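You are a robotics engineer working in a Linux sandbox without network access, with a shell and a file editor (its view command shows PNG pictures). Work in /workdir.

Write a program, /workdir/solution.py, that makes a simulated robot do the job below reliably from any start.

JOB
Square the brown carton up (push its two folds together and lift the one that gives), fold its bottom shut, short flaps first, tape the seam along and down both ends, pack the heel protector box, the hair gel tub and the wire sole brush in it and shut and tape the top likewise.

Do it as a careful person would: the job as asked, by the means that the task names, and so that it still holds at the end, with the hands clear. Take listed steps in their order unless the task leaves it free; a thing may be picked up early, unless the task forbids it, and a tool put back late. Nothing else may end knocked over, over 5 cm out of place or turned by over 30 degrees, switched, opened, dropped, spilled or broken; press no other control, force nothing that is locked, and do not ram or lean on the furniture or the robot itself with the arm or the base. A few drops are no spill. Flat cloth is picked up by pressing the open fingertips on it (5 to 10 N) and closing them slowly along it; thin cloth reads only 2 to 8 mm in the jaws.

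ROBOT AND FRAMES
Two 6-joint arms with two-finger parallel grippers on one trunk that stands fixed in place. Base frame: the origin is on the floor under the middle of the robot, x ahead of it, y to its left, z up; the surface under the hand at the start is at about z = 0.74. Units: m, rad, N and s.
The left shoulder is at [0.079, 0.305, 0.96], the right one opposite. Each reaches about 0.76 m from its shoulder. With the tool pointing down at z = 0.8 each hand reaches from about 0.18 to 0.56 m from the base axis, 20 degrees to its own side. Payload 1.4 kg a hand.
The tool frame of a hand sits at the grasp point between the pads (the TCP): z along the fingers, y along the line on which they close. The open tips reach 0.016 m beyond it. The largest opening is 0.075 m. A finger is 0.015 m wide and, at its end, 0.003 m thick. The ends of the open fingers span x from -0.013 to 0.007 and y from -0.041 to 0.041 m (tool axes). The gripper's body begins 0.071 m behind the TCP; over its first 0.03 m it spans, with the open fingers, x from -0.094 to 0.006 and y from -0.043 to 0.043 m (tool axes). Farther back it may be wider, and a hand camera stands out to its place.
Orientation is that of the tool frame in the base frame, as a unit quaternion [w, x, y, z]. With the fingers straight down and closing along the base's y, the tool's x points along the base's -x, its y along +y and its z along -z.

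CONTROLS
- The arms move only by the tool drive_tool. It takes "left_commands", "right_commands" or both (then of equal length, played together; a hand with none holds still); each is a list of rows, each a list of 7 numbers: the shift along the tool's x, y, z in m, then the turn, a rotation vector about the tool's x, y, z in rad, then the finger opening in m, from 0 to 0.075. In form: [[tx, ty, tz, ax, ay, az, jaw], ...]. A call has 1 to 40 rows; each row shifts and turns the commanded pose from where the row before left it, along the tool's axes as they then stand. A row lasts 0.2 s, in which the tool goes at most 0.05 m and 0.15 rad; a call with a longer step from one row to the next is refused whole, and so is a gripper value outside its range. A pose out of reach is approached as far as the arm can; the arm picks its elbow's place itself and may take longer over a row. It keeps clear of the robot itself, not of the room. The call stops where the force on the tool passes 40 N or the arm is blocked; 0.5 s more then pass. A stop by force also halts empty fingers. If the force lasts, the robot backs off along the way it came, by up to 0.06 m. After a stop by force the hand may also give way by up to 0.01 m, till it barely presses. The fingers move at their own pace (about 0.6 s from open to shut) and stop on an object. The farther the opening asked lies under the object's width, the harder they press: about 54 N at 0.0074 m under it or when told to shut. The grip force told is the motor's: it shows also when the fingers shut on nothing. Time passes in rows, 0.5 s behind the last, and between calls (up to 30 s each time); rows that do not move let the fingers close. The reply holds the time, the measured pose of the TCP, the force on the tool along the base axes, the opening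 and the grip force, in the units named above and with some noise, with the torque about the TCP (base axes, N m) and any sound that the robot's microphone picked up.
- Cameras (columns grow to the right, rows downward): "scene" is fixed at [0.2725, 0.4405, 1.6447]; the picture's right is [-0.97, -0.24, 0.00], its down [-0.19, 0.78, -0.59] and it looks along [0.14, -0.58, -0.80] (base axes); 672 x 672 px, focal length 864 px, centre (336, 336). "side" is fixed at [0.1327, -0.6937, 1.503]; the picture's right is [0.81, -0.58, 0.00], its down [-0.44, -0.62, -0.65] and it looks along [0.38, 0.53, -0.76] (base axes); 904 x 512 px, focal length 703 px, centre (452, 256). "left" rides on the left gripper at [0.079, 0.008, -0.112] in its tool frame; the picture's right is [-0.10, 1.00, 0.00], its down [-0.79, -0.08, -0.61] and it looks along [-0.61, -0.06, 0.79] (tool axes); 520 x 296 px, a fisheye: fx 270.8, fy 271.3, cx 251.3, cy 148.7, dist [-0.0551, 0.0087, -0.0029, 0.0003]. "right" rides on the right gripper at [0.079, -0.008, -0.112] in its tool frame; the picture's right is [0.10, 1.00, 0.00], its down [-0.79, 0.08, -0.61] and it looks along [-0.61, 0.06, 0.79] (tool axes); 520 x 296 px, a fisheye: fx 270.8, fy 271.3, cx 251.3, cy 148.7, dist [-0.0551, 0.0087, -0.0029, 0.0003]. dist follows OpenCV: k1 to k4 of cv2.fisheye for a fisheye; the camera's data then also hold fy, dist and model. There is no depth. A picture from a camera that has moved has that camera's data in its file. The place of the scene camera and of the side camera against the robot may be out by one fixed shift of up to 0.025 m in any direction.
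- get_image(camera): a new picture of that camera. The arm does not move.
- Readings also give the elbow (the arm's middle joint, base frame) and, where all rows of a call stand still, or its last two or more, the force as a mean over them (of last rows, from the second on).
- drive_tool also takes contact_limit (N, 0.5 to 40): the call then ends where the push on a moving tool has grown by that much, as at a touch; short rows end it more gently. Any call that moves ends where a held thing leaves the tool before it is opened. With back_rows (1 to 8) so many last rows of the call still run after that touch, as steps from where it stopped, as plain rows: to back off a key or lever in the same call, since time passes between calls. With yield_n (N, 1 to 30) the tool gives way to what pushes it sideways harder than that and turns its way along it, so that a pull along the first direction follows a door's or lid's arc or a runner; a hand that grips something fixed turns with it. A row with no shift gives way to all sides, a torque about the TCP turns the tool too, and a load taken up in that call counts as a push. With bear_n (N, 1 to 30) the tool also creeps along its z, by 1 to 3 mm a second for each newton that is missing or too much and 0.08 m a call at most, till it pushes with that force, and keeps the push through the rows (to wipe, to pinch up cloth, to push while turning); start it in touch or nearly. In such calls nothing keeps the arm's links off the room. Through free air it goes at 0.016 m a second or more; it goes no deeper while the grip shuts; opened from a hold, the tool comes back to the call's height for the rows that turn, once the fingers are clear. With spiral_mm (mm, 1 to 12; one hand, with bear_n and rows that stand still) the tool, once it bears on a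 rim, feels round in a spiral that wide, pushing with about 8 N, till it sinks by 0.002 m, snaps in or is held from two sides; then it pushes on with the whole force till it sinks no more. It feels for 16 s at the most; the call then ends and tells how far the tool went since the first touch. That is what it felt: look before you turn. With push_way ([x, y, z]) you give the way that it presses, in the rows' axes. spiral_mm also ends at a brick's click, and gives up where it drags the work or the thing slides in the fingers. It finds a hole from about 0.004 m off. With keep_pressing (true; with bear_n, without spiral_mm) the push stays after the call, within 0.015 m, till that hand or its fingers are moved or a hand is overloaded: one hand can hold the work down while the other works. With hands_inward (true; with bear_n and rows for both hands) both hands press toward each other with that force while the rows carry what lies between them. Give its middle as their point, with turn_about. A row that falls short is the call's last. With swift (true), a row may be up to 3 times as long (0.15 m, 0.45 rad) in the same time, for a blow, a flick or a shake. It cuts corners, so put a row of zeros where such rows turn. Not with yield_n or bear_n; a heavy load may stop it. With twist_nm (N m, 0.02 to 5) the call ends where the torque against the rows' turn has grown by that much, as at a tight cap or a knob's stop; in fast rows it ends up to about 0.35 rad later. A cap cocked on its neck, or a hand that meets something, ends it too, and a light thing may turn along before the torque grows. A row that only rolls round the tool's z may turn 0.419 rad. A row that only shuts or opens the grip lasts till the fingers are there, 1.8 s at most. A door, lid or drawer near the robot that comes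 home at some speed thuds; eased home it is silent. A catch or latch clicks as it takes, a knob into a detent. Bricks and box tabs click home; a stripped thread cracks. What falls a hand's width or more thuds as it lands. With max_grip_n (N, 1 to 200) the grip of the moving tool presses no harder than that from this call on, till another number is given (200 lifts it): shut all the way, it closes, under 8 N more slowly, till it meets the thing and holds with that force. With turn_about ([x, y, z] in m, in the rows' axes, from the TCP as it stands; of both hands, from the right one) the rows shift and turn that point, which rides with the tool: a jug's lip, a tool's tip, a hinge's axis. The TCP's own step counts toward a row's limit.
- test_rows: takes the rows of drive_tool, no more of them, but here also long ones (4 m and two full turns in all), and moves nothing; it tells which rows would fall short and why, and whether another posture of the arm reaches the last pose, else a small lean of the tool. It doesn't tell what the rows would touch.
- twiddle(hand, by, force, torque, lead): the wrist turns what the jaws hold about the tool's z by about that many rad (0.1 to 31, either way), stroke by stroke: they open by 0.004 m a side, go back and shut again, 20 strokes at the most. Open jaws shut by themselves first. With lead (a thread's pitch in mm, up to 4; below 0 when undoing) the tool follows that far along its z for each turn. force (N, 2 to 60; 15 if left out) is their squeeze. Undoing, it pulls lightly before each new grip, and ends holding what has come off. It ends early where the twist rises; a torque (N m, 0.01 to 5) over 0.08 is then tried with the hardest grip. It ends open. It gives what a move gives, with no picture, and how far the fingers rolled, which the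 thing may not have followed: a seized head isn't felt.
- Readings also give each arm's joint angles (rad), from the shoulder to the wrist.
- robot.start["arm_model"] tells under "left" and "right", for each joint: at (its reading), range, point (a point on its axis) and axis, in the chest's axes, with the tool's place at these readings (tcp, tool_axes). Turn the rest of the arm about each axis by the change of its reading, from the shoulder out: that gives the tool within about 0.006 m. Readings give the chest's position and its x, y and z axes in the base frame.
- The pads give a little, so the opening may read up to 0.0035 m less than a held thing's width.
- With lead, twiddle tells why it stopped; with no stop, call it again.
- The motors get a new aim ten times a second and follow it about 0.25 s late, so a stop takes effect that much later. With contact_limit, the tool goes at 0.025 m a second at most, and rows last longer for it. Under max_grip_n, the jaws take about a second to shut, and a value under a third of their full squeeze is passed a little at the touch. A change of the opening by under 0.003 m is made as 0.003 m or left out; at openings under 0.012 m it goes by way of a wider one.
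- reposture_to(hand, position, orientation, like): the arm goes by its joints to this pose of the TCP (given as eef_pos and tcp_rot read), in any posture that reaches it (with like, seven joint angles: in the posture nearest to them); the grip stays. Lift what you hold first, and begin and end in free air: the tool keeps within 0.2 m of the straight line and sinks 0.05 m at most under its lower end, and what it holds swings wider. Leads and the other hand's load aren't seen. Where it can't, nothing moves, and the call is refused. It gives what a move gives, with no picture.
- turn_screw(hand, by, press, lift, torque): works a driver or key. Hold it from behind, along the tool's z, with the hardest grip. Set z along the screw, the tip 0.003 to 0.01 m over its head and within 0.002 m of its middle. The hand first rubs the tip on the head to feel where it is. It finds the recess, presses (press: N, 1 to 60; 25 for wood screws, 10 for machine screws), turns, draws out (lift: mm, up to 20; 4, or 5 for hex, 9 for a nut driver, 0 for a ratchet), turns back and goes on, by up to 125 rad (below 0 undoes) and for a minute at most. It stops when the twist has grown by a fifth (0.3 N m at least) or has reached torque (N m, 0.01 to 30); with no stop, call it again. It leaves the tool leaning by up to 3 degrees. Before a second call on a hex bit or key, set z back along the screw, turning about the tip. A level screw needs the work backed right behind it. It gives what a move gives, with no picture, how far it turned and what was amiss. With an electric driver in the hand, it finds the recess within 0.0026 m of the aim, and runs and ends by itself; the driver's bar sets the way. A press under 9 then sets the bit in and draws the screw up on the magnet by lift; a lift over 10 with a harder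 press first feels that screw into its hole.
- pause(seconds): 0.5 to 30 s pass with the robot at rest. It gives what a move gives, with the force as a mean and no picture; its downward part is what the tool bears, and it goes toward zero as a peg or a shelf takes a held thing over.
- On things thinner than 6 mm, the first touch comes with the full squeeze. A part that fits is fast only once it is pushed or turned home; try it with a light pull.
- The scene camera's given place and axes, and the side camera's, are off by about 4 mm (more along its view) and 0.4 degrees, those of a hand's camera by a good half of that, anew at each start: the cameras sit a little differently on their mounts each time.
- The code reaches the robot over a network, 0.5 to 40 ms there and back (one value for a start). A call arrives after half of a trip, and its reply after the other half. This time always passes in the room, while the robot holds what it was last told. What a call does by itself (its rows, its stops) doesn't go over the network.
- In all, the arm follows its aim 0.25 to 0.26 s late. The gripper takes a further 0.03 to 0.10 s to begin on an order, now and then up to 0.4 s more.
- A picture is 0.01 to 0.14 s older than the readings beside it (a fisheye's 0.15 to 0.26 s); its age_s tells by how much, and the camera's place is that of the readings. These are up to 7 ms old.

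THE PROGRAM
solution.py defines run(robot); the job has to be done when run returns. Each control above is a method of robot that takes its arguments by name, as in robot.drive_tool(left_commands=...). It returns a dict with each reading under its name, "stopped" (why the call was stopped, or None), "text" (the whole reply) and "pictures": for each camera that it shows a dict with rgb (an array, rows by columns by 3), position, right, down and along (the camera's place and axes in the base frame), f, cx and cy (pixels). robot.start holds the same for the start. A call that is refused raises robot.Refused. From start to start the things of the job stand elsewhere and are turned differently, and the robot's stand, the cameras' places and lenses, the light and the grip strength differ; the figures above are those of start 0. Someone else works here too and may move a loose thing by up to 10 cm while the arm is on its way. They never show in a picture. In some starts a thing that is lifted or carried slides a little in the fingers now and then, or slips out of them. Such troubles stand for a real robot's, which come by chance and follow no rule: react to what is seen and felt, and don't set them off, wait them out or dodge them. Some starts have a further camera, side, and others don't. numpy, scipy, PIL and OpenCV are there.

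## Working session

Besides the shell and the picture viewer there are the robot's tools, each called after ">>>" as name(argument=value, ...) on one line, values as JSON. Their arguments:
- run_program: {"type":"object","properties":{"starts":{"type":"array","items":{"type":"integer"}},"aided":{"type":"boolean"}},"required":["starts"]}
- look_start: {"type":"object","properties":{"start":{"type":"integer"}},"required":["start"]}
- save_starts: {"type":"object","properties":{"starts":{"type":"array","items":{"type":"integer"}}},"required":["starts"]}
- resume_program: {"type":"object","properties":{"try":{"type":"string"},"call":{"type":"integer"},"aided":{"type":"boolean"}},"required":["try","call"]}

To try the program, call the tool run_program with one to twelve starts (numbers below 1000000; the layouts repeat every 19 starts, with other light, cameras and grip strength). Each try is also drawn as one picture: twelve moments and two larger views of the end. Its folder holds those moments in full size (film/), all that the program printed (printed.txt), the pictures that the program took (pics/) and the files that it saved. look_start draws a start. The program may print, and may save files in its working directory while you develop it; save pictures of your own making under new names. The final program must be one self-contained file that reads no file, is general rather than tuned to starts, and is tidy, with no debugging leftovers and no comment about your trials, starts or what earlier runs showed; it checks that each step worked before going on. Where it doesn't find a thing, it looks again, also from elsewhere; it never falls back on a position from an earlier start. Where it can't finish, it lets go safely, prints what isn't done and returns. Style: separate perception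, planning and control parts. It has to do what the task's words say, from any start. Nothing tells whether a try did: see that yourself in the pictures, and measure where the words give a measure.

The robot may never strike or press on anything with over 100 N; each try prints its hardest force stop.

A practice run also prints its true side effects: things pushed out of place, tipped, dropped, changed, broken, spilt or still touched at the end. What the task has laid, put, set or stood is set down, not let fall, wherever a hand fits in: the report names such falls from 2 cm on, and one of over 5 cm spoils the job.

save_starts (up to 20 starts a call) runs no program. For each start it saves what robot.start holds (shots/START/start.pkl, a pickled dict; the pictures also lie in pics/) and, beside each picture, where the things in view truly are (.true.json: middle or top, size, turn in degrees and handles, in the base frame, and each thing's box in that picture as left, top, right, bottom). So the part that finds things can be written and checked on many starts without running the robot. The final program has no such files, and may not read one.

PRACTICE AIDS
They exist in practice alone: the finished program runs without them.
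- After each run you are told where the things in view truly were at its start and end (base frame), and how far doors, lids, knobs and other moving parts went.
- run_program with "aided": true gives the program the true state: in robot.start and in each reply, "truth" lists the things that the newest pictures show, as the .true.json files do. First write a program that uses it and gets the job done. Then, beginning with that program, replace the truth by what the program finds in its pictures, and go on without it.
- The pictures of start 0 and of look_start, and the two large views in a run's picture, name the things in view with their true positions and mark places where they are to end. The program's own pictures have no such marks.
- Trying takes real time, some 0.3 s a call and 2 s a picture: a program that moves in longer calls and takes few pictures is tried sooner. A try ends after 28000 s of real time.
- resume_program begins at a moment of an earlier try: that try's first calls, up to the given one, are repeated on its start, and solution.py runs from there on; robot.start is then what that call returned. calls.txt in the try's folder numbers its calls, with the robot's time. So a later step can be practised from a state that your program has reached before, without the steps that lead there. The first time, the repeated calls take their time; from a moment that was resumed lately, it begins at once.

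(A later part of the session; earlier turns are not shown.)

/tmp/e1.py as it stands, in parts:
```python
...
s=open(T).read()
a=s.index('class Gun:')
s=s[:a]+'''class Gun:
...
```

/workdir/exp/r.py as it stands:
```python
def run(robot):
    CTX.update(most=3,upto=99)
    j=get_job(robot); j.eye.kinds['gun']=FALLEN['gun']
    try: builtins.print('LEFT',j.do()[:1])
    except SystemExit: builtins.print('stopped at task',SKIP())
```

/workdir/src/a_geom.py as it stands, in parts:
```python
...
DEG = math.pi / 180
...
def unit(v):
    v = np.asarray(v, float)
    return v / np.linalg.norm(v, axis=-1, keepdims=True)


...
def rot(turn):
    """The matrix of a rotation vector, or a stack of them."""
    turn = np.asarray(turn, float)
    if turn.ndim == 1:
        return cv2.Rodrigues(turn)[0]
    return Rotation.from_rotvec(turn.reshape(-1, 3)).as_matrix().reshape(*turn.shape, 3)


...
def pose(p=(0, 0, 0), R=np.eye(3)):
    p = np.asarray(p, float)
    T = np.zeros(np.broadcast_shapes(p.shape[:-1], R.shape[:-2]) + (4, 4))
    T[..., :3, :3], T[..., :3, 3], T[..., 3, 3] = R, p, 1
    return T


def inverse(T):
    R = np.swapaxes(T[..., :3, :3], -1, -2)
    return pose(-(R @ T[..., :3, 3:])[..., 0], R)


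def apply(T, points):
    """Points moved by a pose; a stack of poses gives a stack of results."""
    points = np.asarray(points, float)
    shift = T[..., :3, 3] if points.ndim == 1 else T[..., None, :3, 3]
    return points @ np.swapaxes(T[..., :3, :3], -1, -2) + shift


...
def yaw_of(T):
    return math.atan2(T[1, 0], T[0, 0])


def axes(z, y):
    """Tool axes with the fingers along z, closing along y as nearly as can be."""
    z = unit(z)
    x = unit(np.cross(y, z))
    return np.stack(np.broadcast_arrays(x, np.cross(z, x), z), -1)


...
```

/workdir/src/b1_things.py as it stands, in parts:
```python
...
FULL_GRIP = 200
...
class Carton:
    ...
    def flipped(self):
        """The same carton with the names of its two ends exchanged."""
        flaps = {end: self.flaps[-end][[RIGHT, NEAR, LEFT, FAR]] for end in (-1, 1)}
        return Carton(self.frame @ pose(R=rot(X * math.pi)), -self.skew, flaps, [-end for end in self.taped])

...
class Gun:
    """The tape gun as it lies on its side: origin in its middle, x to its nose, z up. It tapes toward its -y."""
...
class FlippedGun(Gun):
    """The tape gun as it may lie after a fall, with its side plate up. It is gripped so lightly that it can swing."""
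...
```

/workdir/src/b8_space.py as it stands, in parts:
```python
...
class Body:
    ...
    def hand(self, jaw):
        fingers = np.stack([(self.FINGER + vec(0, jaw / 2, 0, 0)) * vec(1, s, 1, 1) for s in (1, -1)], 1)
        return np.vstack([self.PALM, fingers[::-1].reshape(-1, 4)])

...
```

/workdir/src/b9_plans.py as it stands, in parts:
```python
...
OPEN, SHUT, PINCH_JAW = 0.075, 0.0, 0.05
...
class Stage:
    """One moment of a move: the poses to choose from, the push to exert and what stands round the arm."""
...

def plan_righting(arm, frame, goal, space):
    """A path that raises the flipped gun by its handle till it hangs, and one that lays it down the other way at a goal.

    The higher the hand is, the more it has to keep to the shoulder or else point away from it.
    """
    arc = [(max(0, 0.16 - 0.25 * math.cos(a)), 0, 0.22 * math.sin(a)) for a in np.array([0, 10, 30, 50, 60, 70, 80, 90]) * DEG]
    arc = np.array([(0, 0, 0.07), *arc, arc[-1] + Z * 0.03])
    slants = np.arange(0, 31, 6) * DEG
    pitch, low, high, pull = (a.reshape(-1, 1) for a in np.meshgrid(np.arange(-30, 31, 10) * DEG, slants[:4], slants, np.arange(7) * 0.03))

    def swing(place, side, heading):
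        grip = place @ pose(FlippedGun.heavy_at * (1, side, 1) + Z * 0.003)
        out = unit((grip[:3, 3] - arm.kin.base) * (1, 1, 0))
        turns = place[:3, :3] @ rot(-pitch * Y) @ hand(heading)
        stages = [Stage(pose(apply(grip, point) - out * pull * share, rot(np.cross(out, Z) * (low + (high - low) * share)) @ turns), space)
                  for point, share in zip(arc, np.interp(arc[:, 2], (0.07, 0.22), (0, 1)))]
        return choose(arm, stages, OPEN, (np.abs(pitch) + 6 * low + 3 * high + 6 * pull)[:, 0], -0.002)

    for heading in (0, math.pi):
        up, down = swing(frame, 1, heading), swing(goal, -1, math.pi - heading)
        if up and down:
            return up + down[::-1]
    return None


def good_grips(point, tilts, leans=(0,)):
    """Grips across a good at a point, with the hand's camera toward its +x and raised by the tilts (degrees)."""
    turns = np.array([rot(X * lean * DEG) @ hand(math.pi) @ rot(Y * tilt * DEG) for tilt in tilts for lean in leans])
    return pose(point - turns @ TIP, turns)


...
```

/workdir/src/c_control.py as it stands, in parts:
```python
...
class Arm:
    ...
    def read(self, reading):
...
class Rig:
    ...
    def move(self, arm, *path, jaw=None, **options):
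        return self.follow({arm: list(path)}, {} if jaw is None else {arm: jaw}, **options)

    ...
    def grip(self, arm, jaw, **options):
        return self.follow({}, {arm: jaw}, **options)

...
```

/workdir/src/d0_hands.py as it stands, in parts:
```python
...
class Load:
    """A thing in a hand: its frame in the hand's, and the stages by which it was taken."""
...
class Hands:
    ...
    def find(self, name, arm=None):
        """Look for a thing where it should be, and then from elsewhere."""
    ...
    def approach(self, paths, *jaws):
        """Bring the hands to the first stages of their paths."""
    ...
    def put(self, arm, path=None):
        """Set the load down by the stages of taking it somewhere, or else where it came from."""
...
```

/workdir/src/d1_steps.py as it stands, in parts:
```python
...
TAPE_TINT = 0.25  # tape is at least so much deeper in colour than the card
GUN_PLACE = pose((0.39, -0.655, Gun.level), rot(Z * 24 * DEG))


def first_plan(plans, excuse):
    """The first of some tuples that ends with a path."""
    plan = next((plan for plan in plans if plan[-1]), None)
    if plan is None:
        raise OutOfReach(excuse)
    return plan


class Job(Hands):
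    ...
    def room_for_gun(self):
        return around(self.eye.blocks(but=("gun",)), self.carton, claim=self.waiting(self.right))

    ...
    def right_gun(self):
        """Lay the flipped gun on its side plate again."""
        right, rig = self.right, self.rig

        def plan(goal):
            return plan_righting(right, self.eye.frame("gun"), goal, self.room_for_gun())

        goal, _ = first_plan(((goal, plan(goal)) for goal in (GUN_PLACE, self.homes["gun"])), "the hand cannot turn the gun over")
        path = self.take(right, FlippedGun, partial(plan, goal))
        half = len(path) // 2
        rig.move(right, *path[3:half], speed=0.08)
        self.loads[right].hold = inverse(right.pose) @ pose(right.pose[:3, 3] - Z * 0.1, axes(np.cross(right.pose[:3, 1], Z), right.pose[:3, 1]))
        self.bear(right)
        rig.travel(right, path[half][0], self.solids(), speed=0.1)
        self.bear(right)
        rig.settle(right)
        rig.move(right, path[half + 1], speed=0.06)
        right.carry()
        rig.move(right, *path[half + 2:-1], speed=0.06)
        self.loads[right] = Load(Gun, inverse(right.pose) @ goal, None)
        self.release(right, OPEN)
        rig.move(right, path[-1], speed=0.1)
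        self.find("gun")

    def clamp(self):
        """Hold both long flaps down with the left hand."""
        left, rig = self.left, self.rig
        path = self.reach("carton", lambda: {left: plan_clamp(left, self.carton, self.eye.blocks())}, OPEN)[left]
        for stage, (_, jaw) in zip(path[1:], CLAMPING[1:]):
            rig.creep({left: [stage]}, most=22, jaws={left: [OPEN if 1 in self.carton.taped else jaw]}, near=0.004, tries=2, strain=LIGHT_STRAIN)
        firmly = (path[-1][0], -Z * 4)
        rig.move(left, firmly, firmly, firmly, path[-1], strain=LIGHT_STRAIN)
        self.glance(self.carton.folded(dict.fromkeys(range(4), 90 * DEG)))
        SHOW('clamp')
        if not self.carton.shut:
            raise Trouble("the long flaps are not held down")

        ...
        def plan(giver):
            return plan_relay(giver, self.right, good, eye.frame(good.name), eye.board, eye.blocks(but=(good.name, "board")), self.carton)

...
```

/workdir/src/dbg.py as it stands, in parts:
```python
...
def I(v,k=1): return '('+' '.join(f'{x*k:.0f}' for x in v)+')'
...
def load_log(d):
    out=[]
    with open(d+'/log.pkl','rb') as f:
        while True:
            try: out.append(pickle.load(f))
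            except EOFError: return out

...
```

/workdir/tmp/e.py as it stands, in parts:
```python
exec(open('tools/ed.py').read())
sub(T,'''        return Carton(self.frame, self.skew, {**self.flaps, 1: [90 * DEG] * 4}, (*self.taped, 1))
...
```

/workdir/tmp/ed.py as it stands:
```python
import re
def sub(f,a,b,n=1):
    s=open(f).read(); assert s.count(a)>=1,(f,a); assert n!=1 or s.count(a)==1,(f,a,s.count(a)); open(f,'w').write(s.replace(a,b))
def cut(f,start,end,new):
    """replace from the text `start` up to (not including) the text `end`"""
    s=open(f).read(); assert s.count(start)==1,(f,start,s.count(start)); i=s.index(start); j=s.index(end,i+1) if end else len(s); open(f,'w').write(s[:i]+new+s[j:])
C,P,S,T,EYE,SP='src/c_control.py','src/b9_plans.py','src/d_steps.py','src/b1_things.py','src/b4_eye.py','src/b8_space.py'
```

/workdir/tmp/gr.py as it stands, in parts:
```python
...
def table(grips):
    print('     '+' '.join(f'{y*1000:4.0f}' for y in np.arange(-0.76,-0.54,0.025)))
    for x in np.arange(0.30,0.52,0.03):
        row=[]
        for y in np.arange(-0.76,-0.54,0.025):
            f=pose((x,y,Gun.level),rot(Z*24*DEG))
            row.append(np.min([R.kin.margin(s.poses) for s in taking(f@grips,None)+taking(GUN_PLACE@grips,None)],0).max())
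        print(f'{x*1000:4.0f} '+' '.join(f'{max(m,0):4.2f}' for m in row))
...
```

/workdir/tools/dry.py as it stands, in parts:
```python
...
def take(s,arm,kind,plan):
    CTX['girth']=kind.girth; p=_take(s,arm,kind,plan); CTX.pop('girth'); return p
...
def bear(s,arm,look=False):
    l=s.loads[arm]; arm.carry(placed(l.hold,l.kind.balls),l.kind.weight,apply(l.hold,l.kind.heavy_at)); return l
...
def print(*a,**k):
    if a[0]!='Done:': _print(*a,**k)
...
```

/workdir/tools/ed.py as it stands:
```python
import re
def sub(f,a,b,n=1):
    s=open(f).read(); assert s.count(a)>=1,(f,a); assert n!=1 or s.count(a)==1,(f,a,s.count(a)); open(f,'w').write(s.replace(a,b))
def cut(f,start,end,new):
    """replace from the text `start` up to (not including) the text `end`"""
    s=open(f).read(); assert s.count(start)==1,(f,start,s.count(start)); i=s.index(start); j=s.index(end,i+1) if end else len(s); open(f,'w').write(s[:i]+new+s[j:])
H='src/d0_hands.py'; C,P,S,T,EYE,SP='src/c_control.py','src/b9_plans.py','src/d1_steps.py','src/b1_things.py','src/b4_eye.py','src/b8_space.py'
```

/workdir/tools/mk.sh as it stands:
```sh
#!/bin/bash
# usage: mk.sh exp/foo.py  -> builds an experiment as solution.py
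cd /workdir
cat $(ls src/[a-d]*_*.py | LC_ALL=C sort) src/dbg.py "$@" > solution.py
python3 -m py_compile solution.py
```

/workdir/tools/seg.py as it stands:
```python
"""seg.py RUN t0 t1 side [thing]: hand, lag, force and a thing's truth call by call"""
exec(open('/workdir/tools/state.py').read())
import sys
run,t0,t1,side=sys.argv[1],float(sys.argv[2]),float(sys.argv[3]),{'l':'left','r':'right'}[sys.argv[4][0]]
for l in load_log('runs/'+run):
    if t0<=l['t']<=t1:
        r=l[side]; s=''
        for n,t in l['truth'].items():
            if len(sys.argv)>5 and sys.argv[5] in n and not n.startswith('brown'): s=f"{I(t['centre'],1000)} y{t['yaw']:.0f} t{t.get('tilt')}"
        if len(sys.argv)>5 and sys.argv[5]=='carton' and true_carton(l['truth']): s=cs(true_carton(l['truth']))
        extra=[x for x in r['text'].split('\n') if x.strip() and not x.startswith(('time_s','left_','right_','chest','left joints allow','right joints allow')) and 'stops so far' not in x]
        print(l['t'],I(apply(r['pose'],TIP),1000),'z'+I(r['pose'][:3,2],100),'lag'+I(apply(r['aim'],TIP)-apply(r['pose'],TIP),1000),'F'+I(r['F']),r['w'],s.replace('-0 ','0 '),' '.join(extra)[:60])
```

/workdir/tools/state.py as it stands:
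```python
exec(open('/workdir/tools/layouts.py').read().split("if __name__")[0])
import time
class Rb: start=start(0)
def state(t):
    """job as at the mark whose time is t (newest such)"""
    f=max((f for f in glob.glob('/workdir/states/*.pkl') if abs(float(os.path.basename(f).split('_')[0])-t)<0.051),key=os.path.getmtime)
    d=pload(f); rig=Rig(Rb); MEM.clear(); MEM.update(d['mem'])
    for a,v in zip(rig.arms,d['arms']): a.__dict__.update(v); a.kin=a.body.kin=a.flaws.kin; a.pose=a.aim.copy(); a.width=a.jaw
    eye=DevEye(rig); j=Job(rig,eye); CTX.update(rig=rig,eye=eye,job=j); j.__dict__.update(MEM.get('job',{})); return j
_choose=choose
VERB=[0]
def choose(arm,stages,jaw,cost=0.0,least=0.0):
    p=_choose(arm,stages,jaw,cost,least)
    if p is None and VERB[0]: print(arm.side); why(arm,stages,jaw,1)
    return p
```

>>> resume_program(try="106_start41", call=866, aided=true)

```text
start 41: the program ran to its end; ended at 1192 s after 221 calls; force stops 1, the hardest at 40 N; side effects: tape gun on the floor; picture: runs/108_start41/film.png
truly, at the start (base frame, m): brown carton middle [0.327, -0.109, 0.742], turned -89.0 degrees; heel protector box middle [0.4, 0.227, 0.764], turned 126.0 degrees; brown carton inside top [0.285, -0.11, 0.808], turned -89.0 degrees; hair gel tub middle [0.372, 0.131, 0.766], turned 123.0 degrees; wire sole brush middle [0.284, 0.122, 0.761], turned 120.0 degrees; goods board middle [0.353, 0.167, 0.744], turned 123.0 degrees; brown carton back wall middle [0.329, -0.239, 0.75], turned to 178.0 degrees (shut 90.0, open 0.0); brown carton back bottom flap middle [0.248, -0.24, 0.75], turned to 0.0 degrees (shut 90.0, open 0.0); brown carton front bottom flap middle [0.246, -0.111, 0.742], turned to 0.0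 degrees (shut 90.0, open 0.0); brown carton left wall middle [0.326, -0.074, 0.748], turned to 2.0 degrees (shut 90.0, open 0.0); brown carton left bottom flap middle [0.249, -0.075, 0.748], turned to 0.0 degrees (shut 90.0, open 0.0); brown carton right wall middle [0.33, -0.274, 0.744], turned to 2.0 degrees (shut 90.0, open 0.0); brown carton right bottom flap middle [0.253, -0.275, 0.744], turned to -0.0 degrees (shut 90.0, open 0.0); brown carton back top flap middle [0.411, -0.237, 0.75], turned to 0.0 degrees (shut 90.0, open 0.0); brown carton front top flap middle [0.408, -0.107, 0.742], turned to 0.0 degrees (shut 90.0, open 0.0); brown carton left top flap middle [0.404, -0.072, 0.748], turned to 0.0 degrees (shut 90.0, open 0.0)
truly, at the end (base frame, m): brown carton middle [0.524, -0.174, 0.79], turned -55.0 degrees; goods board middle [0.354, 0.167, 0.744], turned 123.0 degrees; brown carton back wall middle [0.416, -0.253, 0.79], turned to 91.3 degrees (shut 90.0, open 0.0); brown carton back top flap middle [0.443, -0.234, 0.838], turned to 90.0 degrees (shut 90.0, open 0.0); brown carton right top flap middle [0.509, -0.27, 0.834], turned to 89.7 degrees (shut 90.0, open 0.0); brown carton right wall middle [0.528, -0.297, 0.79], turned to 88.7 degrees (shut 90.0, open 0.0); white t-shirt middle [0.672, 0.32, 0.781], its own corners (two of the hem, then the upper outer ends) [[0.676, 0.4, 0.745], [0.695, 0.32, 0.745], [0.571, 0.303, 0.745], [0.743, 0.378, 0.747]], the middle of its top edge [0.612, 0.235, 0.746], 16% lying open; washing basket middle [0.66, 0.327, 0.785], turned 180.0 degrees; brown carton front top flap middle [0.497, -0.193, 0.838], turned to 90.1 degrees (shut 90.0, open 0.0)
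truly, parts that move: brown carton back wall turns from 90 (shut) to 0 (open) degrees: 178 at the start, 45 to 178 on the way, 91.3 at the end; brown carton back bottom flap turns from 90 (shut) to 0 (open) degrees: 0 at the start, -19.6 to 90.4 on the way, 90 at the end; brown carton front bottom flap turns from 90 (shut) to 0 (open) degrees: 0 at the start, -0.4 to 90.4 on the way, 90 at the end; brown carton left wall turns from 90 (shut) to 0 (open) degrees: 2 at the start, 2 to 135 on the way, 88.7 at the end; brown carton left bottom flap turns from 90 (shut) to 0 (open) degrees: 0 at the start, -23.4 to 161.4 on the way, 89.6 at the end; brown carton right wall turns from 90 (shut) to 0 (open) degrees: 2 at the start, 2 to 135 on the way, 88.7 at the end; brown carton right bottom flap turns from 90 (shut) to 0 (open) degrees: -0 at the start, -1.8 to 98.7 on the way, 89.6 at the end; brown carton back top flap turns from 90 (shut) to 0 (open) degrees: 0 at the start, -0.9 to 90.1 on the way, 90 at the end
LEFT ['putting the tape gun back']
```

```bash
cd /workdir; cut -c1-220 runs/108_start41/dev.txt | head -20; python3 tools/seg.py 108_start41 985 1075 r gun | cut -c1-200 | head -60
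```

```text
resume at [971.1      0.3136   0.0283   1.0391   0.2786  -0.5566   0.9928] nearest 0.00033166247903554006
Done: shutting and taping the top
took gun 0.0226
A step did not work: stopped in row 32 (right hand): the force on the tool passed its limit at 40 N (the readings are from after the stop); the commanded pose is now the measured one
   @t1031.2 move_gun>right_gun>move>_logged>follow 
  <thud>[again] c(470 -214 790) yaw-55  sk-1 +(90 90 90 90)
<t1062.2 c939> A step did not work: the gun is not found
   @t1109.8 move_gun>find 
[again] c(470 -213 790) yaw-55  sk-1 +(90 90 90 90)
<t1123.2 c1011> A step did not work: the gun is not found
   @t1172.6 move_gun>find 
[again] c(470 -213 790) yaw-55  sk-1 +(90 90 90 90)
<t1186.4 c1083> 
986.8 (397 -521 917) z(7 -5 -100) lag(-0 -1 -1) F(-5 3 -2) 0.0747 (414 -702 767) y71 t174 
994.7 (361 -800 819) z(-5 -48 -87) lag(-2 -2 -2) F(-2 3 1) 0.0747 (414 -702 767) y71 t174 
995.4 (360 -803 820) z(-5 -49 -87) lag(-1 0 -3) F(-1 2 -0) 0.0747 (414 -702 767) y71 t174 
996.2 (360 -804 818) z(-5 -49 -87) lag(-1 1 -1) F(1 -1 0) 0.0747 (414 -702 767) y71 t174 
999.7 (356 -798 813) z(-6 -47 -88) lag(-0 -3 4) F(-1 1 -1) 0.0747 (414 -702 767) y71 t174 
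1000.5 (357 -801 816) z(-6 -49 -87) lag(-1 -0 0) F(8 -10 -0) 0.0747 (414 -702 767) y71 t174 
1002.1 (360 -800 755) z(-5 -49 -87) lag(0 4 -8) F(-5 8 3) 0.0747 (414 -702 767) y71 t174 
1004.7 (360 -797 749) z(-7 -49 -87) lag(0 1 -2) F(-4 4 1) 0.0747 (414 -702 767) y71 t174 
1005.5 (360 -797 749) z(-7 -49 -87) lag(-0 2 -2) F(1 -1 2) 0.0747 (414 -702 767) y71 t174 
1009.6 (361 -796 745) z(-7 -49 -87) lag(-1 -0 2) F(1 -2 0) 0.0226 (413 -702 767) y70 t174 
1011.5 (358 -798 782) z(-7 -49 -87) lag(-0 -0 3) F(3 -2 -2) 0.0218 (413 -703 786) y70 t172 
1016.6 (363 -614 1007) z(-8 -49 -87) lag(3 0 4) F(1 -0 -3) 0.0218 (398 -605 909) y28 t96 
1021.6 (447 -617 1006) z(54 6 -84) lag(2 -2 4) F(6 -8 1) 0.0218 (445 -625 901) y-57 t88 
1022.4 (448 -618 1012) z(55 5 -84) lag(2 -0 -2) F(-2 3 -7) 0.0218 (446 -626 909) y-56 t88 
1023.1 (449 -618 1008) z(55 5 -84) lag(0 0 2) F(0 0 -4) 0.0218 (447 -627 905) y-56 t88 
1024.4 (453 -622 983) z(56 4 -83) lag(-4 4 -3) F(7 -8 2) 0.0218 (453 -633 879) y-55 t88 
1035.0 (375 -779 901) z(70 -4 -72) lag(-1 1 0) F(-1 1 -2) 0.0218 (381 -797 827) y-54 t86 
1036.3 (325 -764 912) z(66 2 -75) lag(8 -12 32) F(-0 4 -7) 0.0218 (328 -773 834) y-54 t87 
1042.4 (341 -794 759) z(-11 -45 -89) lag(16 -4 26) F(-8 9 -7) 0.0218 (354 -822 685) y-99 t75 
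1043.3 (344 -793 765) z(-10 -45 -89) lag(14 -6 20) F(8 -15 -13) 0.0218 (354 -824 686) y-99 t73 
1044.0 (350 -791 768) z(-10 -46 -88) lag(8 -8 17) F(-6 4 -12) 0.0218 (359 -826 688) y-100 t70 
1045.4 (378 -795 769) z(-2 -50 -87) lag(-18 -1 -22) F(-2 1 -5) 0.0218 (399 -829 693) y-83 t72 
1046.8 (377 -794 762) z(-2 -50 -87) lag(-16 -2 -15) F(-8 9 -2) 0.0218 (399 -827 685) y-83 t72 
1047.5 (376 -795 764) z(-2 -50 -87) lag(-16 -1 -16) F(-3 3 -5) 0.0218 (398 -827 685) y-83 t73 
1048.7 (382 -801 775) z(-1 -52 -85) lag(-21 5 -28) F(-1 1 -2) 0.0751  heard: thud
1050.0 (378 -803 846) z(-0 -53 -85) lag(-23 2 -29) F(-0 0 -1) 0.0751  
1056.8 (294 -545 979) z(64 24 -73) lag(-2 -0 1) F(-2 2 -3) 0.0751  
1059.2 (374 -235 990) z(22 5 -97) lag(-0 0 1) F(-2 -0 -2) 0.0751  
1065.4 (316 -685 948) z(20 -30 -93) lag(-1 -1 -1) F(-5 7 -4) 0.0751  
1068.5 (298 -611 916) z(6 -7 -100) lag(0 2 -0) F(3 -4 1) 0.0751  
1072.7 (398 -522 918) z(8 -5 -100) lag(-1 0 -2) F(-3 2 -1) 0.0751  
```

View /workdir/runs/108_start41/film.png

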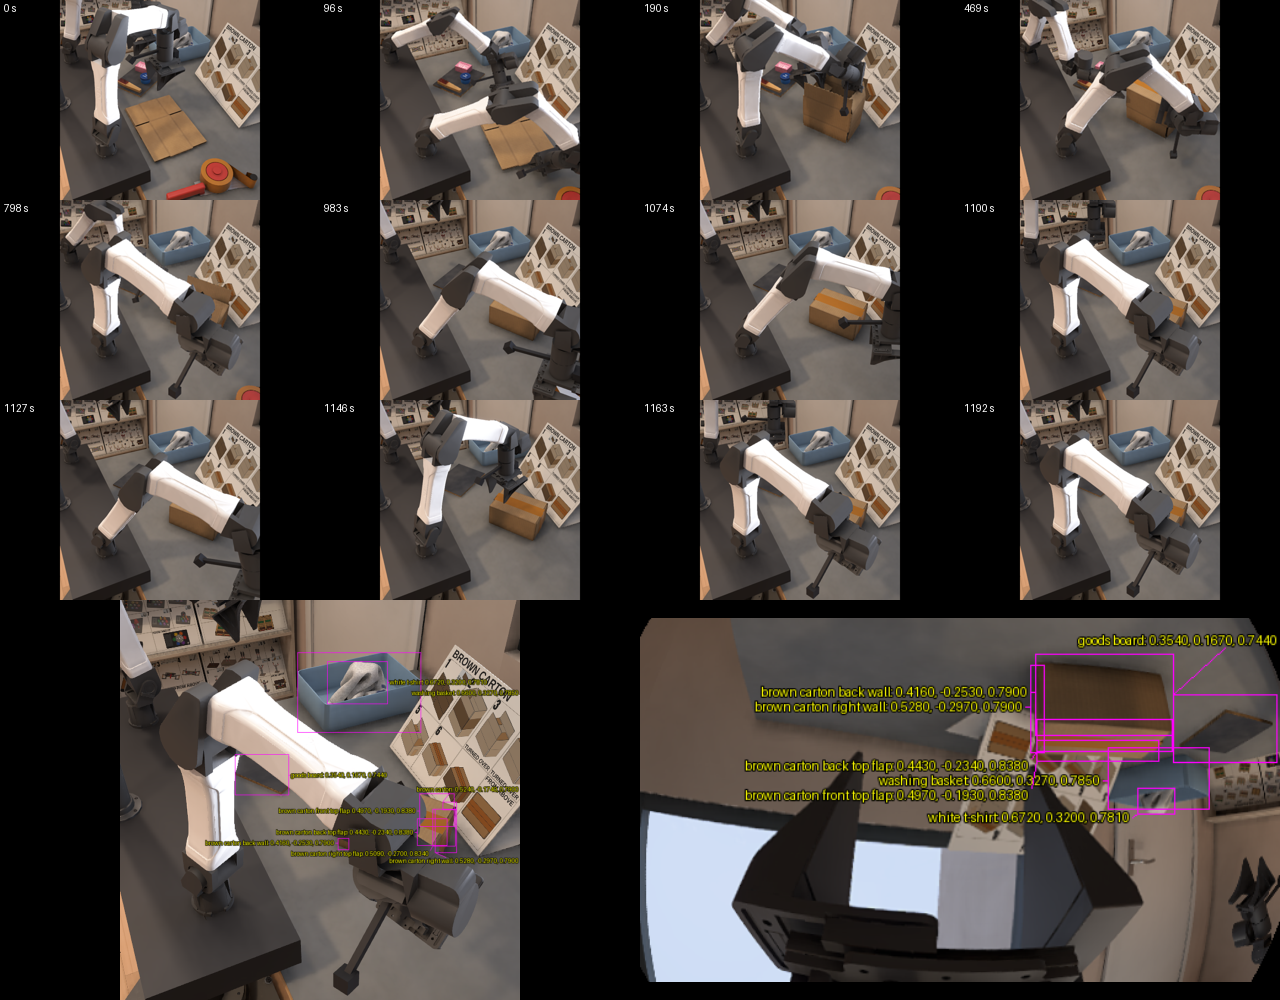

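```bash
cd /workdir && python3 - <<'E'
exec(open('tools/ed.py').read())
cut(P,"def plan_righting(","def good_grips(",'''def plan_righting(arm, frame, goal, space):
    """A path that raises the flipped gun by its handle till it hangs, followed by the stages of taking it at a goal.

    Over the goal the hand holds it aslant, so that its nose glides forward as it is lowered and it comes to lie on its plate.
    """
    leans = np.arange(-18, 19, 6) * DEG
    pitch, low, high, pull = (a.reshape(-1, 1) for a in np.meshgrid(np.arange(-30, 31, 10) * DEG, leans, leans, np.arange(7) * 0.03))

    def swing(grip, heading, top, rise):
        out = unit((grip[:3, 3] - arm.kin.base) * (1, 1, 0))
        stages = [Stage(pose(apply(grip, (ahead, 0, height)) - out * pull * share, grip[:3, :3] @ rot(X * (low + (high - low) * share))
                             @ rot(-Y * (pitch + (top * DEG - pitch) * share)) @ hand(heading)), space)
                  for ahead, height, share in [(0, 0.07, 0), (0, 0, 0), *rise]]
        return choose(arm, stages, OPEN, (np.abs(pitch) + 6 * np.abs(low) + 3 * np.abs(high) + 6 * pull)[:, 0], -0.002)

    for heading, top in ((heading, top) for top in (0, 15, -15, 30) for heading in (0, math.pi)):
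        up = swing(frame @ pose(FlippedGun.heavy_at + Z * 0.003), heading, top, [(0, 0.04, 0), (0.02, 0.15, 0.3), (0.08, 0.22, 0.7), (0.14, 0.27, 1)])
        down = up and swing(goal @ pose(FlippedGun.heavy_at * (1, -1, 1)), math.pi - heading, 32 - top, [(0, 0.12, 0.5), (0, 0.24, 1)])
        if down:
            return up + down[:2] + down[-1:]
    return None


def hanging_hold(lifted, hanging, flipped):
    """The gun's frame in the hand's once it hangs, from the poses of the hand before and after, and the gun's frame before."""
    across = -hanging[:3, 1] * np.sign(lifted[:3, 1] @ flipped[:3, 1])
    return inverse(hanging) @ pose(hanging[:3, 3], axes(np.cross(-Z, across), across)) @ pose(-FlippedGun.heavy_at * (1, -1, 1))


''')
cut(P,"def hanging_hold(","def good_grips(",'''def hanging_hold(tool, hold):
    """The gun's frame in the hand's once it hangs from a tool pose; hold is the frame in which it was taken, flipped."""
    across = -tool[:3, 1] * np.sign(hold[1, 1])
    return inverse(tool) @ pose(tool[:3, 3], axes(np.cross(-Z, across), across)) @ pose(-FlippedGun.heavy_at * (1, -1, 1))


''')
cut(S,'''        goal, _ = first_plan(((goal, plan(goal)) for goal in (GUN_PLACE''',"    def clamp(self",'''        goal, _ = first_plan(((goal, plan(goal)) for goal in (self.homes["gun"], GUN_PLACE)), "the hand cannot turn the gun over")
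        path = self.take(right, FlippedGun, partial(plan, goal))
        rig.move(right, *path[3:-3], speed=0.08)
        rig.grip(right, SHUT, max_grip_n=FULL_GRIP)
        self.loads[right] = Load(Gun, hanging_hold(right.pose, self.loads[right].hold), path[-3:])
        self.put(right)
        self.find("gun")

''')
E
cat > tmp/flip.py <<'E'
exec(open('/workdir/tools/state.py').read())
j=state(971.1); T=pose((0.415,-0.7,0.767),rot(Z*71*DEG))
print('home',I(j.homes['gun'][:3,3],1000),round(yaw_of(j.homes['gun'])/DEG))
for goal in (j.homes['gun'],GUN_PLACE):
    t0=time.time(); p=plan_righting(j.right,T,goal,j.room_for_gun()); print(p and [I(s[0][:3,3],1000)+I(s[0][:3,2],100) for s in p],round(time.time()-t0,1))
    if p:
        h=hanging_hold(p[-4][0],inverse(p[1][0])@T)
        for k in (-4,-1): G=p[k][0]@h; print('  gun x',I(G[:3,0],100),'z',I(G[:3,2],100),'roller',I(apply(G,Gun.ROLLER),1000))
for x,y in ((0.4,-0.68),(0.4,-0.55),(0.5,-0.55),(0.33,-0.45)):
    print(x,y,''.join('h' if plan_righting(j.right,pose((x,y,0.766),rot(Z*a*DEG)),j.homes['gun'],j.room_for_gun()) else 'g' if plan_righting(j.right,pose((x,y,0.766),rot(Z*a*DEG)),GUN_PLACE,j.room_for_gun()) else 'X' for a in range(-180,180,30)))
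E
python3 -u tmp/flip.py 2>&1 | cut -c1-520
```

```text
home (349 -496 769) -6
['(366 -787 840)(-8 -50 -86)', '(366 -787 770)(-8 -50 -86)', '(366 -787 810)(-8 -50 -86)', '(358 -745 920)(3 -39 -92)', '(359 -658 990)(18 -23 -96)', '(364 -578 1040)(29 -10 -95)', '(250 -504 839)(-34 4 -94)', '(250 -504 769)(-34 4 -94)', '(250 -505 1009)(53 -5 -85)'] 0.6
  gun x (29 -10 -95) z (-33 -95 -0) roller (404 -592 802)
  gun x (53 -5 -85) z (84 -9 53) roller (373 -549 806)
['(366 -787 840)(-8 -50 -86)', '(366 -787 770)(-8 -50 -86)', '(366 -787 810)(-8 -50 -86)', '(358 -745 920)(3 -39 -92)', '(359 -658 990)(18 -23 -96)', '(364 -578 1040)(29 -10 -95)', '(308 -711 839)(0 0 -100)', '(308 -711 769)(0 0 -100)', '(308 -711 1009)(59 -2 -81)'] 0.2
  gun x (29 -10 -95) z (-33 -95 -0) roller (404 -592 802)
  gun x (59 -2 -81) z (71 49 50) roller (462 -745 826)
0.4 -0.68 hhhgggghhhhh
0.4 -0.55 hhhgggghhhhh
0.5 -0.55 hhhhgggghhhh
0.33 -0.45 hhhhggghhhhh
```

```bash
cd /workdir && python3 - <<'E'
exec(open('tools/ed.py').read())
sub(S,'''for goal in (self.homes["gun"], GUN_PLACE)),''','''for goal in (self.homes["gun"], RIGHTING_PLACE)),''')
sub(S,'''GUN_PLACE = pose((0.39, -0.655, Gun.level), rot(Z * 24 * DEG))
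''','''# Where the hand can take the gun as it must for taping, and where it can lay a flipped gun down well inside the table.
GUN_PLACE, RIGHTING_PLACE = pose((0.39, -0.655, Gun.level), rot(Z * 24 * DEG)), pose((0.41, -0.58, Gun.level), rot(Z * 32 * DEG))
''')
E
sed -i 's/GUN_PLACE/RIGHTING_PLACE/g' tmp/flip.py; python3 -u tmp/flip.py 2>&1 | cut -c1-330 | tail -7; tools/mk.sh exp/r.py
```

```text
['(366 -787 840)(-8 -50 -86)', '(366 -787 770)(-8 -50 -86)', '(366 -787 810)(-8 -50 -86)', '(358 -745 920)(3 -39 -92)', '(359 -658 990)(18 -23 -96)', '(364 -578 1040)(29 -10 -95)', '(336 -647 839)(0 0 -100)', '(336 -647 769)(0 0 -100)', '(336 -647 1009)(54 13 -83)'] 0.3
  gun x (29 -10 -95) z (-33 -95 -0) roller (404 -592 802)
  gun x (54 13 -83) z (66 54 52) roller (483 -643 817)
0.4 -0.68 hhhgggghhhhh
0.4 -0.55 hhhgggghhhhh
0.5 -0.55 hhhhgggghhhh
0.33 -0.45 hhhhggghhhhh
```

>>> resume_program(try="106_start41", call=866, aided=true)

```text
start 41: the program ran to its end; ended at 1083 s after 105 calls; force stops 1, the hardest at 40 N; side effects: none; picture: runs/109_start41/film.png
truly, at the start (base frame, m): brown carton middle [0.327, -0.109, 0.742], turned -89.0 degrees; heel protector box middle [0.4, 0.227, 0.764], turned 126.0 degrees; brown carton inside top [0.285, -0.11, 0.808], turned -89.0 degrees; hair gel tub middle [0.372, 0.131, 0.766], turned 123.0 degrees; wire sole brush middle [0.284, 0.122, 0.761], turned 120.0 degrees; goods board middle [0.353, 0.167, 0.744], turned 123.0 degrees; brown carton back wall middle [0.329, -0.239, 0.75], turned to 178.0 degrees (shut 90.0, open 0.0); brown carton back bottom flap middle [0.248, -0.24, 0.75], turned to 0.0 degrees (shut 90.0, open 0.0); brown carton front bottom flap middle [0.246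, -0.111, 0.742], turned to 0.0 degrees (shut 90.0, open 0.0); brown carton left wall middle [0.326, -0.074, 0.748], turned to 2.0 degrees (shut 90.0, open 0.0); brown carton left bottom flap middle [0.249, -0.075, 0.748], turned to 0.0 degrees (shut 90.0, open 0.0); brown carton right wall middle [0.33, -0.274, 0.744], turned to 2.0 degrees (shut 90.0, open 0.0); brown carton right bottom flap middle [0.253, -0.275, 0.744], turned to -0.0 degrees (shut 90.0, open 0.0); brown carton back top flap middle [0.411, -0.237, 0.75], turned to 0.0 degrees (shut 90.0, open 0.0); brown carton front top flap middle [0.408, -0.107, 0.742], turned to 0.0 degrees (shut 90.0, open 0.0); brown carton left top flap middle [0.404, -0.072, 0.748], turned to 0.0 degrees (shut 90.0, open 0.0)
truly, at the end (base frame, m): brown carton middle [0.524, -0.174, 0.79], turned -55.0 degrees; red tape gun middle [0.358, -0.497, 0.769], turned -7.0 degrees; goods board middle [0.354, 0.167, 0.744], turned 123.0 degrees; brown carton back wall middle [0.416, -0.253, 0.79], turned to 91.3 degrees (shut 90.0, open 0.0); brown carton back top flap middle [0.443, -0.234, 0.838], turned to 90.0 degrees (shut 90.0, open 0.0); brown carton right top flap middle [0.509, -0.27, 0.834], turned to 89.7 degrees (shut 90.0, open 0.0); brown carton right wall middle [0.528, -0.297, 0.79], turned to 88.7 degrees (shut 90.0, open 0.0); white t-shirt middle [0.672, 0.32, 0.781], its own corners (two of the hem, then the upper outer ends) [[0.676, 0.4, 0.745], [0.695, 0.32, 0.745], [0.571, 0.303, 0.745], [0.743, 0.378, 0.747]], the middle of its top edge [0.612, 0.235, 0.746], 16% lying open; washing basket middle [0.66, 0.327, 0.785], turned 180.0 degrees; brown carton front top flap middle [0.497, -0.193, 0.838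], turned to 90.1 degrees (shut 90.0, open 0.0); brown carton left top flap middle [0.432, -0.157, 0.834], turned to 89.7 degrees (shut 90.0, open 0.0)
truly, parts that move: brown carton back wall turns from 90 (shut) to 0 (open) degrees: 178 at the start, 91.3 to 178 on the way, 91.3 at the end; brown carton back bottom flap turns from 90 (shut) to 0 (open) degrees: 0 at the start, 0 to 90 on the way, 90 at the end; brown carton front bottom flap turns from 90 (shut) to 0 (open) degrees: 0 at the start, 0 to 0 on the way, 0 at the end; brown carton left wall turns from 90 (shut) to 0 (open) degrees: 2 at the start, 2 to 88.7 on the way, 88.7 at the end; brown carton left bottom flap turns from 90 (shut) to 0 (open) degrees: 0 at the start, 0 to 0 on the way, 0 at the end; brown carton right wall turns from 90 (shut) to 0 (open) degrees: 2 at the start, 2 to 88.7 on the way, 88.7 at the end; brown carton right bottom flap turns from 90 (shut) to 0 (open) degrees: -0 at the start, -0 to -0 on the way, -0 at the end; brown carton back top flap turns from 90 (shut) to 0 (open) degrees: 0 at the start, 0 to 90 on the way, 90 at the end
LEFT []
```

```bash
cd /workdir && cut -c1-220 runs/109_start41/dev.txt | head -12; python3 tools/seg.py 109_start41 1008 1060 r gun | cut -c1-170 | head -32; python3 - <<'E'
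exec(open('/workdir/tools/state.py').read())
for l in load_log('runs/109_start41'):
    if 1008<l['t']<1030: print(l['t'],[x[-5:] for x in l['right']['text'].split('\n') if 'right_gripper_force' in x],end=' ')
E
```

```text
resume at [971.1      0.3136   0.0283   1.0391   0.2786  -0.5566   0.9928] nearest 0.00033166247903554006
Done: shutting and taping the top
took gun 0.0226
A step did not work: stopped in row 20 (right hand): the force on the tool passed its limit at 40 N (the readings are from after the stop); the commanded pose is now the measured one
   @t1024.8 move_gun>right_gun>put>move>_logged>follow 
A step did not work: stopped in row 18 (right hand): the held thing left the tool; the commanded pose is now the measured one
   @t1037.9 let_go>put>move>_logged>follow 
[again] c(470 -214 790) yaw-55  sk-1 +(90 90 90 90)
<t1050.1 c934> took gun 0.0229
<t1076.7 c967> Done: putting the tape gun back
1009.3 (361 -794 742) z(-3 -44 -90) lag(-0 -1 5) F(0 -1 1) 0.0226 (413 -702 768) y70 t173 
1010.7 (359 -797 781) z(-4 -44 -90) lag(-1 -1 5) F(1 0 -4) 0.0218 (414 -702 788) y69 t171 
1015.4 (345 -602 1015) z(32 -3 -95) lag(4 1 11) F(-4 7 -10) 0.0226 (397 -591 925) y17 t102 
1016.7 (345 -602 1015) z(31 -3 -95) lag(4 1 11) F(-0 0 -5) 0.0218 (398 -592 925) y15 t101 
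1020.4 (260 -506 996) z(52 -5 -85) lag(1 1 1) F(-0 -0 -5) 0.0218 (295 -497 898) y-7 t66 
1028.5 (284 -538 813) z(-5 -11 -99) lag(-0 1 0) F(0 1 -3) 0.0218 (393 -539 791) y-9 t13 
1029.9 (274 -533 869) z(-10 -10 -99) lag(11 -3 4) F(2 -3 -4) 0.0218 (379 -534 840) y-8 t16 
1032.4 (255 -504 993) z(49 -5 -87) lag(6 -1 4) F(2 1 -4) 0.0218 (359 -499 1031) y-6 t20 
1033.2 (258 -504 995) z(52 -5 -86) lag(3 -1 2) F(3 -4 -0) 0.0218 (361 -499 1035) y-5 t21 
1034.0 (260 -504 996) z(52 -4 -85) lag(1 -1 1) F(1 -1 -4) 0.0218 (362 -498 1037) y-5 t22 
1041.6 (251 -502 814) z(-13 3 -99) lag(1 -0 -1) F(0 -1 -0) 0.0 (321 -528 769) y6 t0 
1043.0 (258 -503 871) z(-14 3 -99) lag(0 -1 3) F(-1 0 -2) 0.0 (321 -528 769) y6 t0 
1045.3 (292 -545 977) z(63 24 -74) lag(1 -0 3) F(0 3 -2) 0.0751 (321 -528 769) y6 t0 
1047.7 (373 -234 990) z(22 6 -97) lag(0 -0 1) F(4 1 2) 0.0751 (321 -528 769) y6 t0 
1052.4 (233 -482 922) z(-3 4 -100) lag(-1 -1 -1) F(1 -1 2) 0.0751 (321 -528 769) y6 t0 
1058.5 (279 -546 821) z(-27 -3 -96) lag(1 -1 -1) F(-4 3 0) 0.0751 (321 -528 769) y6 t0 
1059.2 (281 -548 820) z(-28 -3 -96) lag(-1 0 0) F(-2 1 -0) 0.0751 (321 -528 769) y6 t0 
1009.3 [': 7.4'] 1010.7 [': 9.4'] 1015.4 [' 11.1'] 1016.7 [' 55.1'] 1020.4 [' 54.5'] 1028.5 [' 57.7'] 1029.9 [' 58.3'] 
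```

```bash
cd /workdir && python3 - <<'E'
exec(open('tools/ed.py').read())
sub(P,"32 - top, [(0, 0.12, 0.5), (0, 0.24, 1)])","32 - top, [(0, 0.19, 0.9), (0, 0.24, 1)])")
sub(P,"            return up + down[:2] + down[-1:]\n","            return up + down\n")
sub(P,"till it hangs, followed by the stages of taking it at a goal.\n\n    Over the goal the hand holds it aslant, so that its nose glides forward as it is lowered and it comes to lie on its plate.",
      "till it hangs, followed by four stages that would do so at a goal.\n\n    Over the goal the hand holds it aslant, so that its nose glides forward as it is lowered and it comes to lie on its plate.")
cut(S,"        rig.move(right, *path[3:-3], speed=0.08)\n","    def clamp(self",'''        rig.move(right, *path[3:-4], speed=0.08)
        rig.grip(right, SHUT, max_grip_n=FULL_GRIP)
        self.loads[right] = Load(Gun, hanging_hold(right.pose, self.loads[right].hold), path[-4:-1])
        self.bear(right)
        self.approach({right: path[-1:]}, None)
        rig.move(right, path[-2], speed=0.06)
        rig.grip(right, SHUT, max_grip_n=FlippedGun.squeeze)
        self.put(right)
        self.find("gun")

''')
E
tools/mk.sh exp/r.py
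```

```text
(no output)
```

>>> resume_program(try="106_start41", call=866, aided=true)

```text
start 41: the program ran to its end; ended at 1048 s after 72 calls; force stops 0; side effects: none; picture: runs/110_start41/film.png
truly, at the start (base frame, m): brown carton middle [0.327, -0.109, 0.742], turned -89.0 degrees; heel protector box middle [0.4, 0.227, 0.764], turned 126.0 degrees; brown carton inside top [0.285, -0.11, 0.808], turned -89.0 degrees; hair gel tub middle [0.372, 0.131, 0.766], turned 123.0 degrees; wire sole brush middle [0.284, 0.122, 0.761], turned 120.0 degrees; goods board middle [0.353, 0.167, 0.744], turned 123.0 degrees; brown carton back wall middle [0.329, -0.239, 0.75], turned to 178.0 degrees (shut 90.0, open 0.0); brown carton back bottom flap middle [0.248, -0.24, 0.75], turned to 0.0 degrees (shut 90.0, open 0.0); brown carton front bottom flap middle [0.246, -0.111, 0.742], turned to 0.0 degrees (shut 90.0, open 0.0); brown carton left wall middle [0.326, -0.074, 0.748], turned to 2.0 degrees (shut 90.0, open 0.0); brown carton left bottom flap middle [0.249, -0.075, 0.748], turned to 0.0 degrees (shut 90.0, open 0.0); brown carton right wall middle [0.33, -0.274, 0.744], turned to 2.0 degrees (shut 90.0, open 0.0); brown carton right bottom flap middle [0.253, -0.275, 0.744], turned to -0.0 degrees (shut 90.0, open 0.0); brown carton back top flap middle [0.411, -0.237, 0.75], turned to 0.0 degrees (shut 90.0, open 0.0); brown carton front top flap middle [0.408, -0.107, 0.742], turned to 0.0 degrees (shut 90.0, open 0.0); brown carton left top flap middle [0.404, -0.072, 0.748], turned to 0.0 degrees (shut 90.0, open 0.0)
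truly, at the end (base frame, m): brown carton middle [0.524, -0.174, 0.79], turned -55.0 degrees; red tape gun middle [0.34, -0.464, 0.769], turned -7.0 degrees; goods board middle [0.354, 0.167, 0.744], turned 123.0 degrees; brown carton back wall middle [0.416, -0.253, 0.79], turned to 91.3 degrees (shut 90.0, open 0.0); brown carton back top flap middle [0.443, -0.234, 0.838], turned to 90.0 degrees (shut 90.0, open 0.0); brown carton right top flap middle [0.509, -0.27, 0.834], turned to 89.7 degrees (shut 90.0, open 0.0); brown carton right wall middle [0.528, -0.297, 0.79], turned to 88.7 degrees (shut 90.0, open 0.0); white t-shirt middle [0.672, 0.32, 0.781], its own corners (two of the hem, then the upper outer ends) [[0.676, 0.4, 0.745], [0.695, 0.32, 0.745], [0.571, 0.303, 0.745], [0.743, 0.378, 0.747]], the middle of its top edge [0.612, 0.235, 0.746], 16% lying open; washing basket middle [0.66, 0.327, 0.785], turned 180.0 degrees; brown carton front top flap middle [0.497, -0.193, 0.838], turned to 90.1 degrees (shut 90.0, open 0.0); brown carton left top flap middle [0.432, -0.157, 0.834], turned to 89.7 degrees (shut 90.0, open 0.0)
truly, parts that move: brown carton back wall turns from 90 (shut) to 0 (open) degrees: 178 at the start, 91.3 to 178 on the way, 91.3 at the end; brown carton back bottom flap turns from 90 (shut) to 0 (open) degrees: 0 at the start, 0 to 90 on the way, 90 at the end; brown carton front bottom flap turns from 90 (shut) to 0 (open) degrees: 0 at the start, 0 to 0 on the way, 0 at the end; brown carton left wall turns from 90 (shut) to 0 (open) degrees: 2 at the start, 2 to 88.7 on the way, 88.7 at the end; brown carton left bottom flap turns from 90 (shut) to 0 (open) degrees: 0 at the start, 0 to 0 on the way, 0 at the end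; brown carton right wall turns from 90 (shut) to 0 (open) degrees: 2 at the start, 2 to 88.7 on the way, 88.7 at the end; brown carton right bottom flap turns from 90 (shut) to 0 (open) degrees: -0 at the start, -0 to -0 on the way, -0 at the end; brown carton back top flap turns from 90 (shut) to 0 (open) degrees: 0 at the start, 0 to 90 on the way, 90 at the end
LEFT []
```

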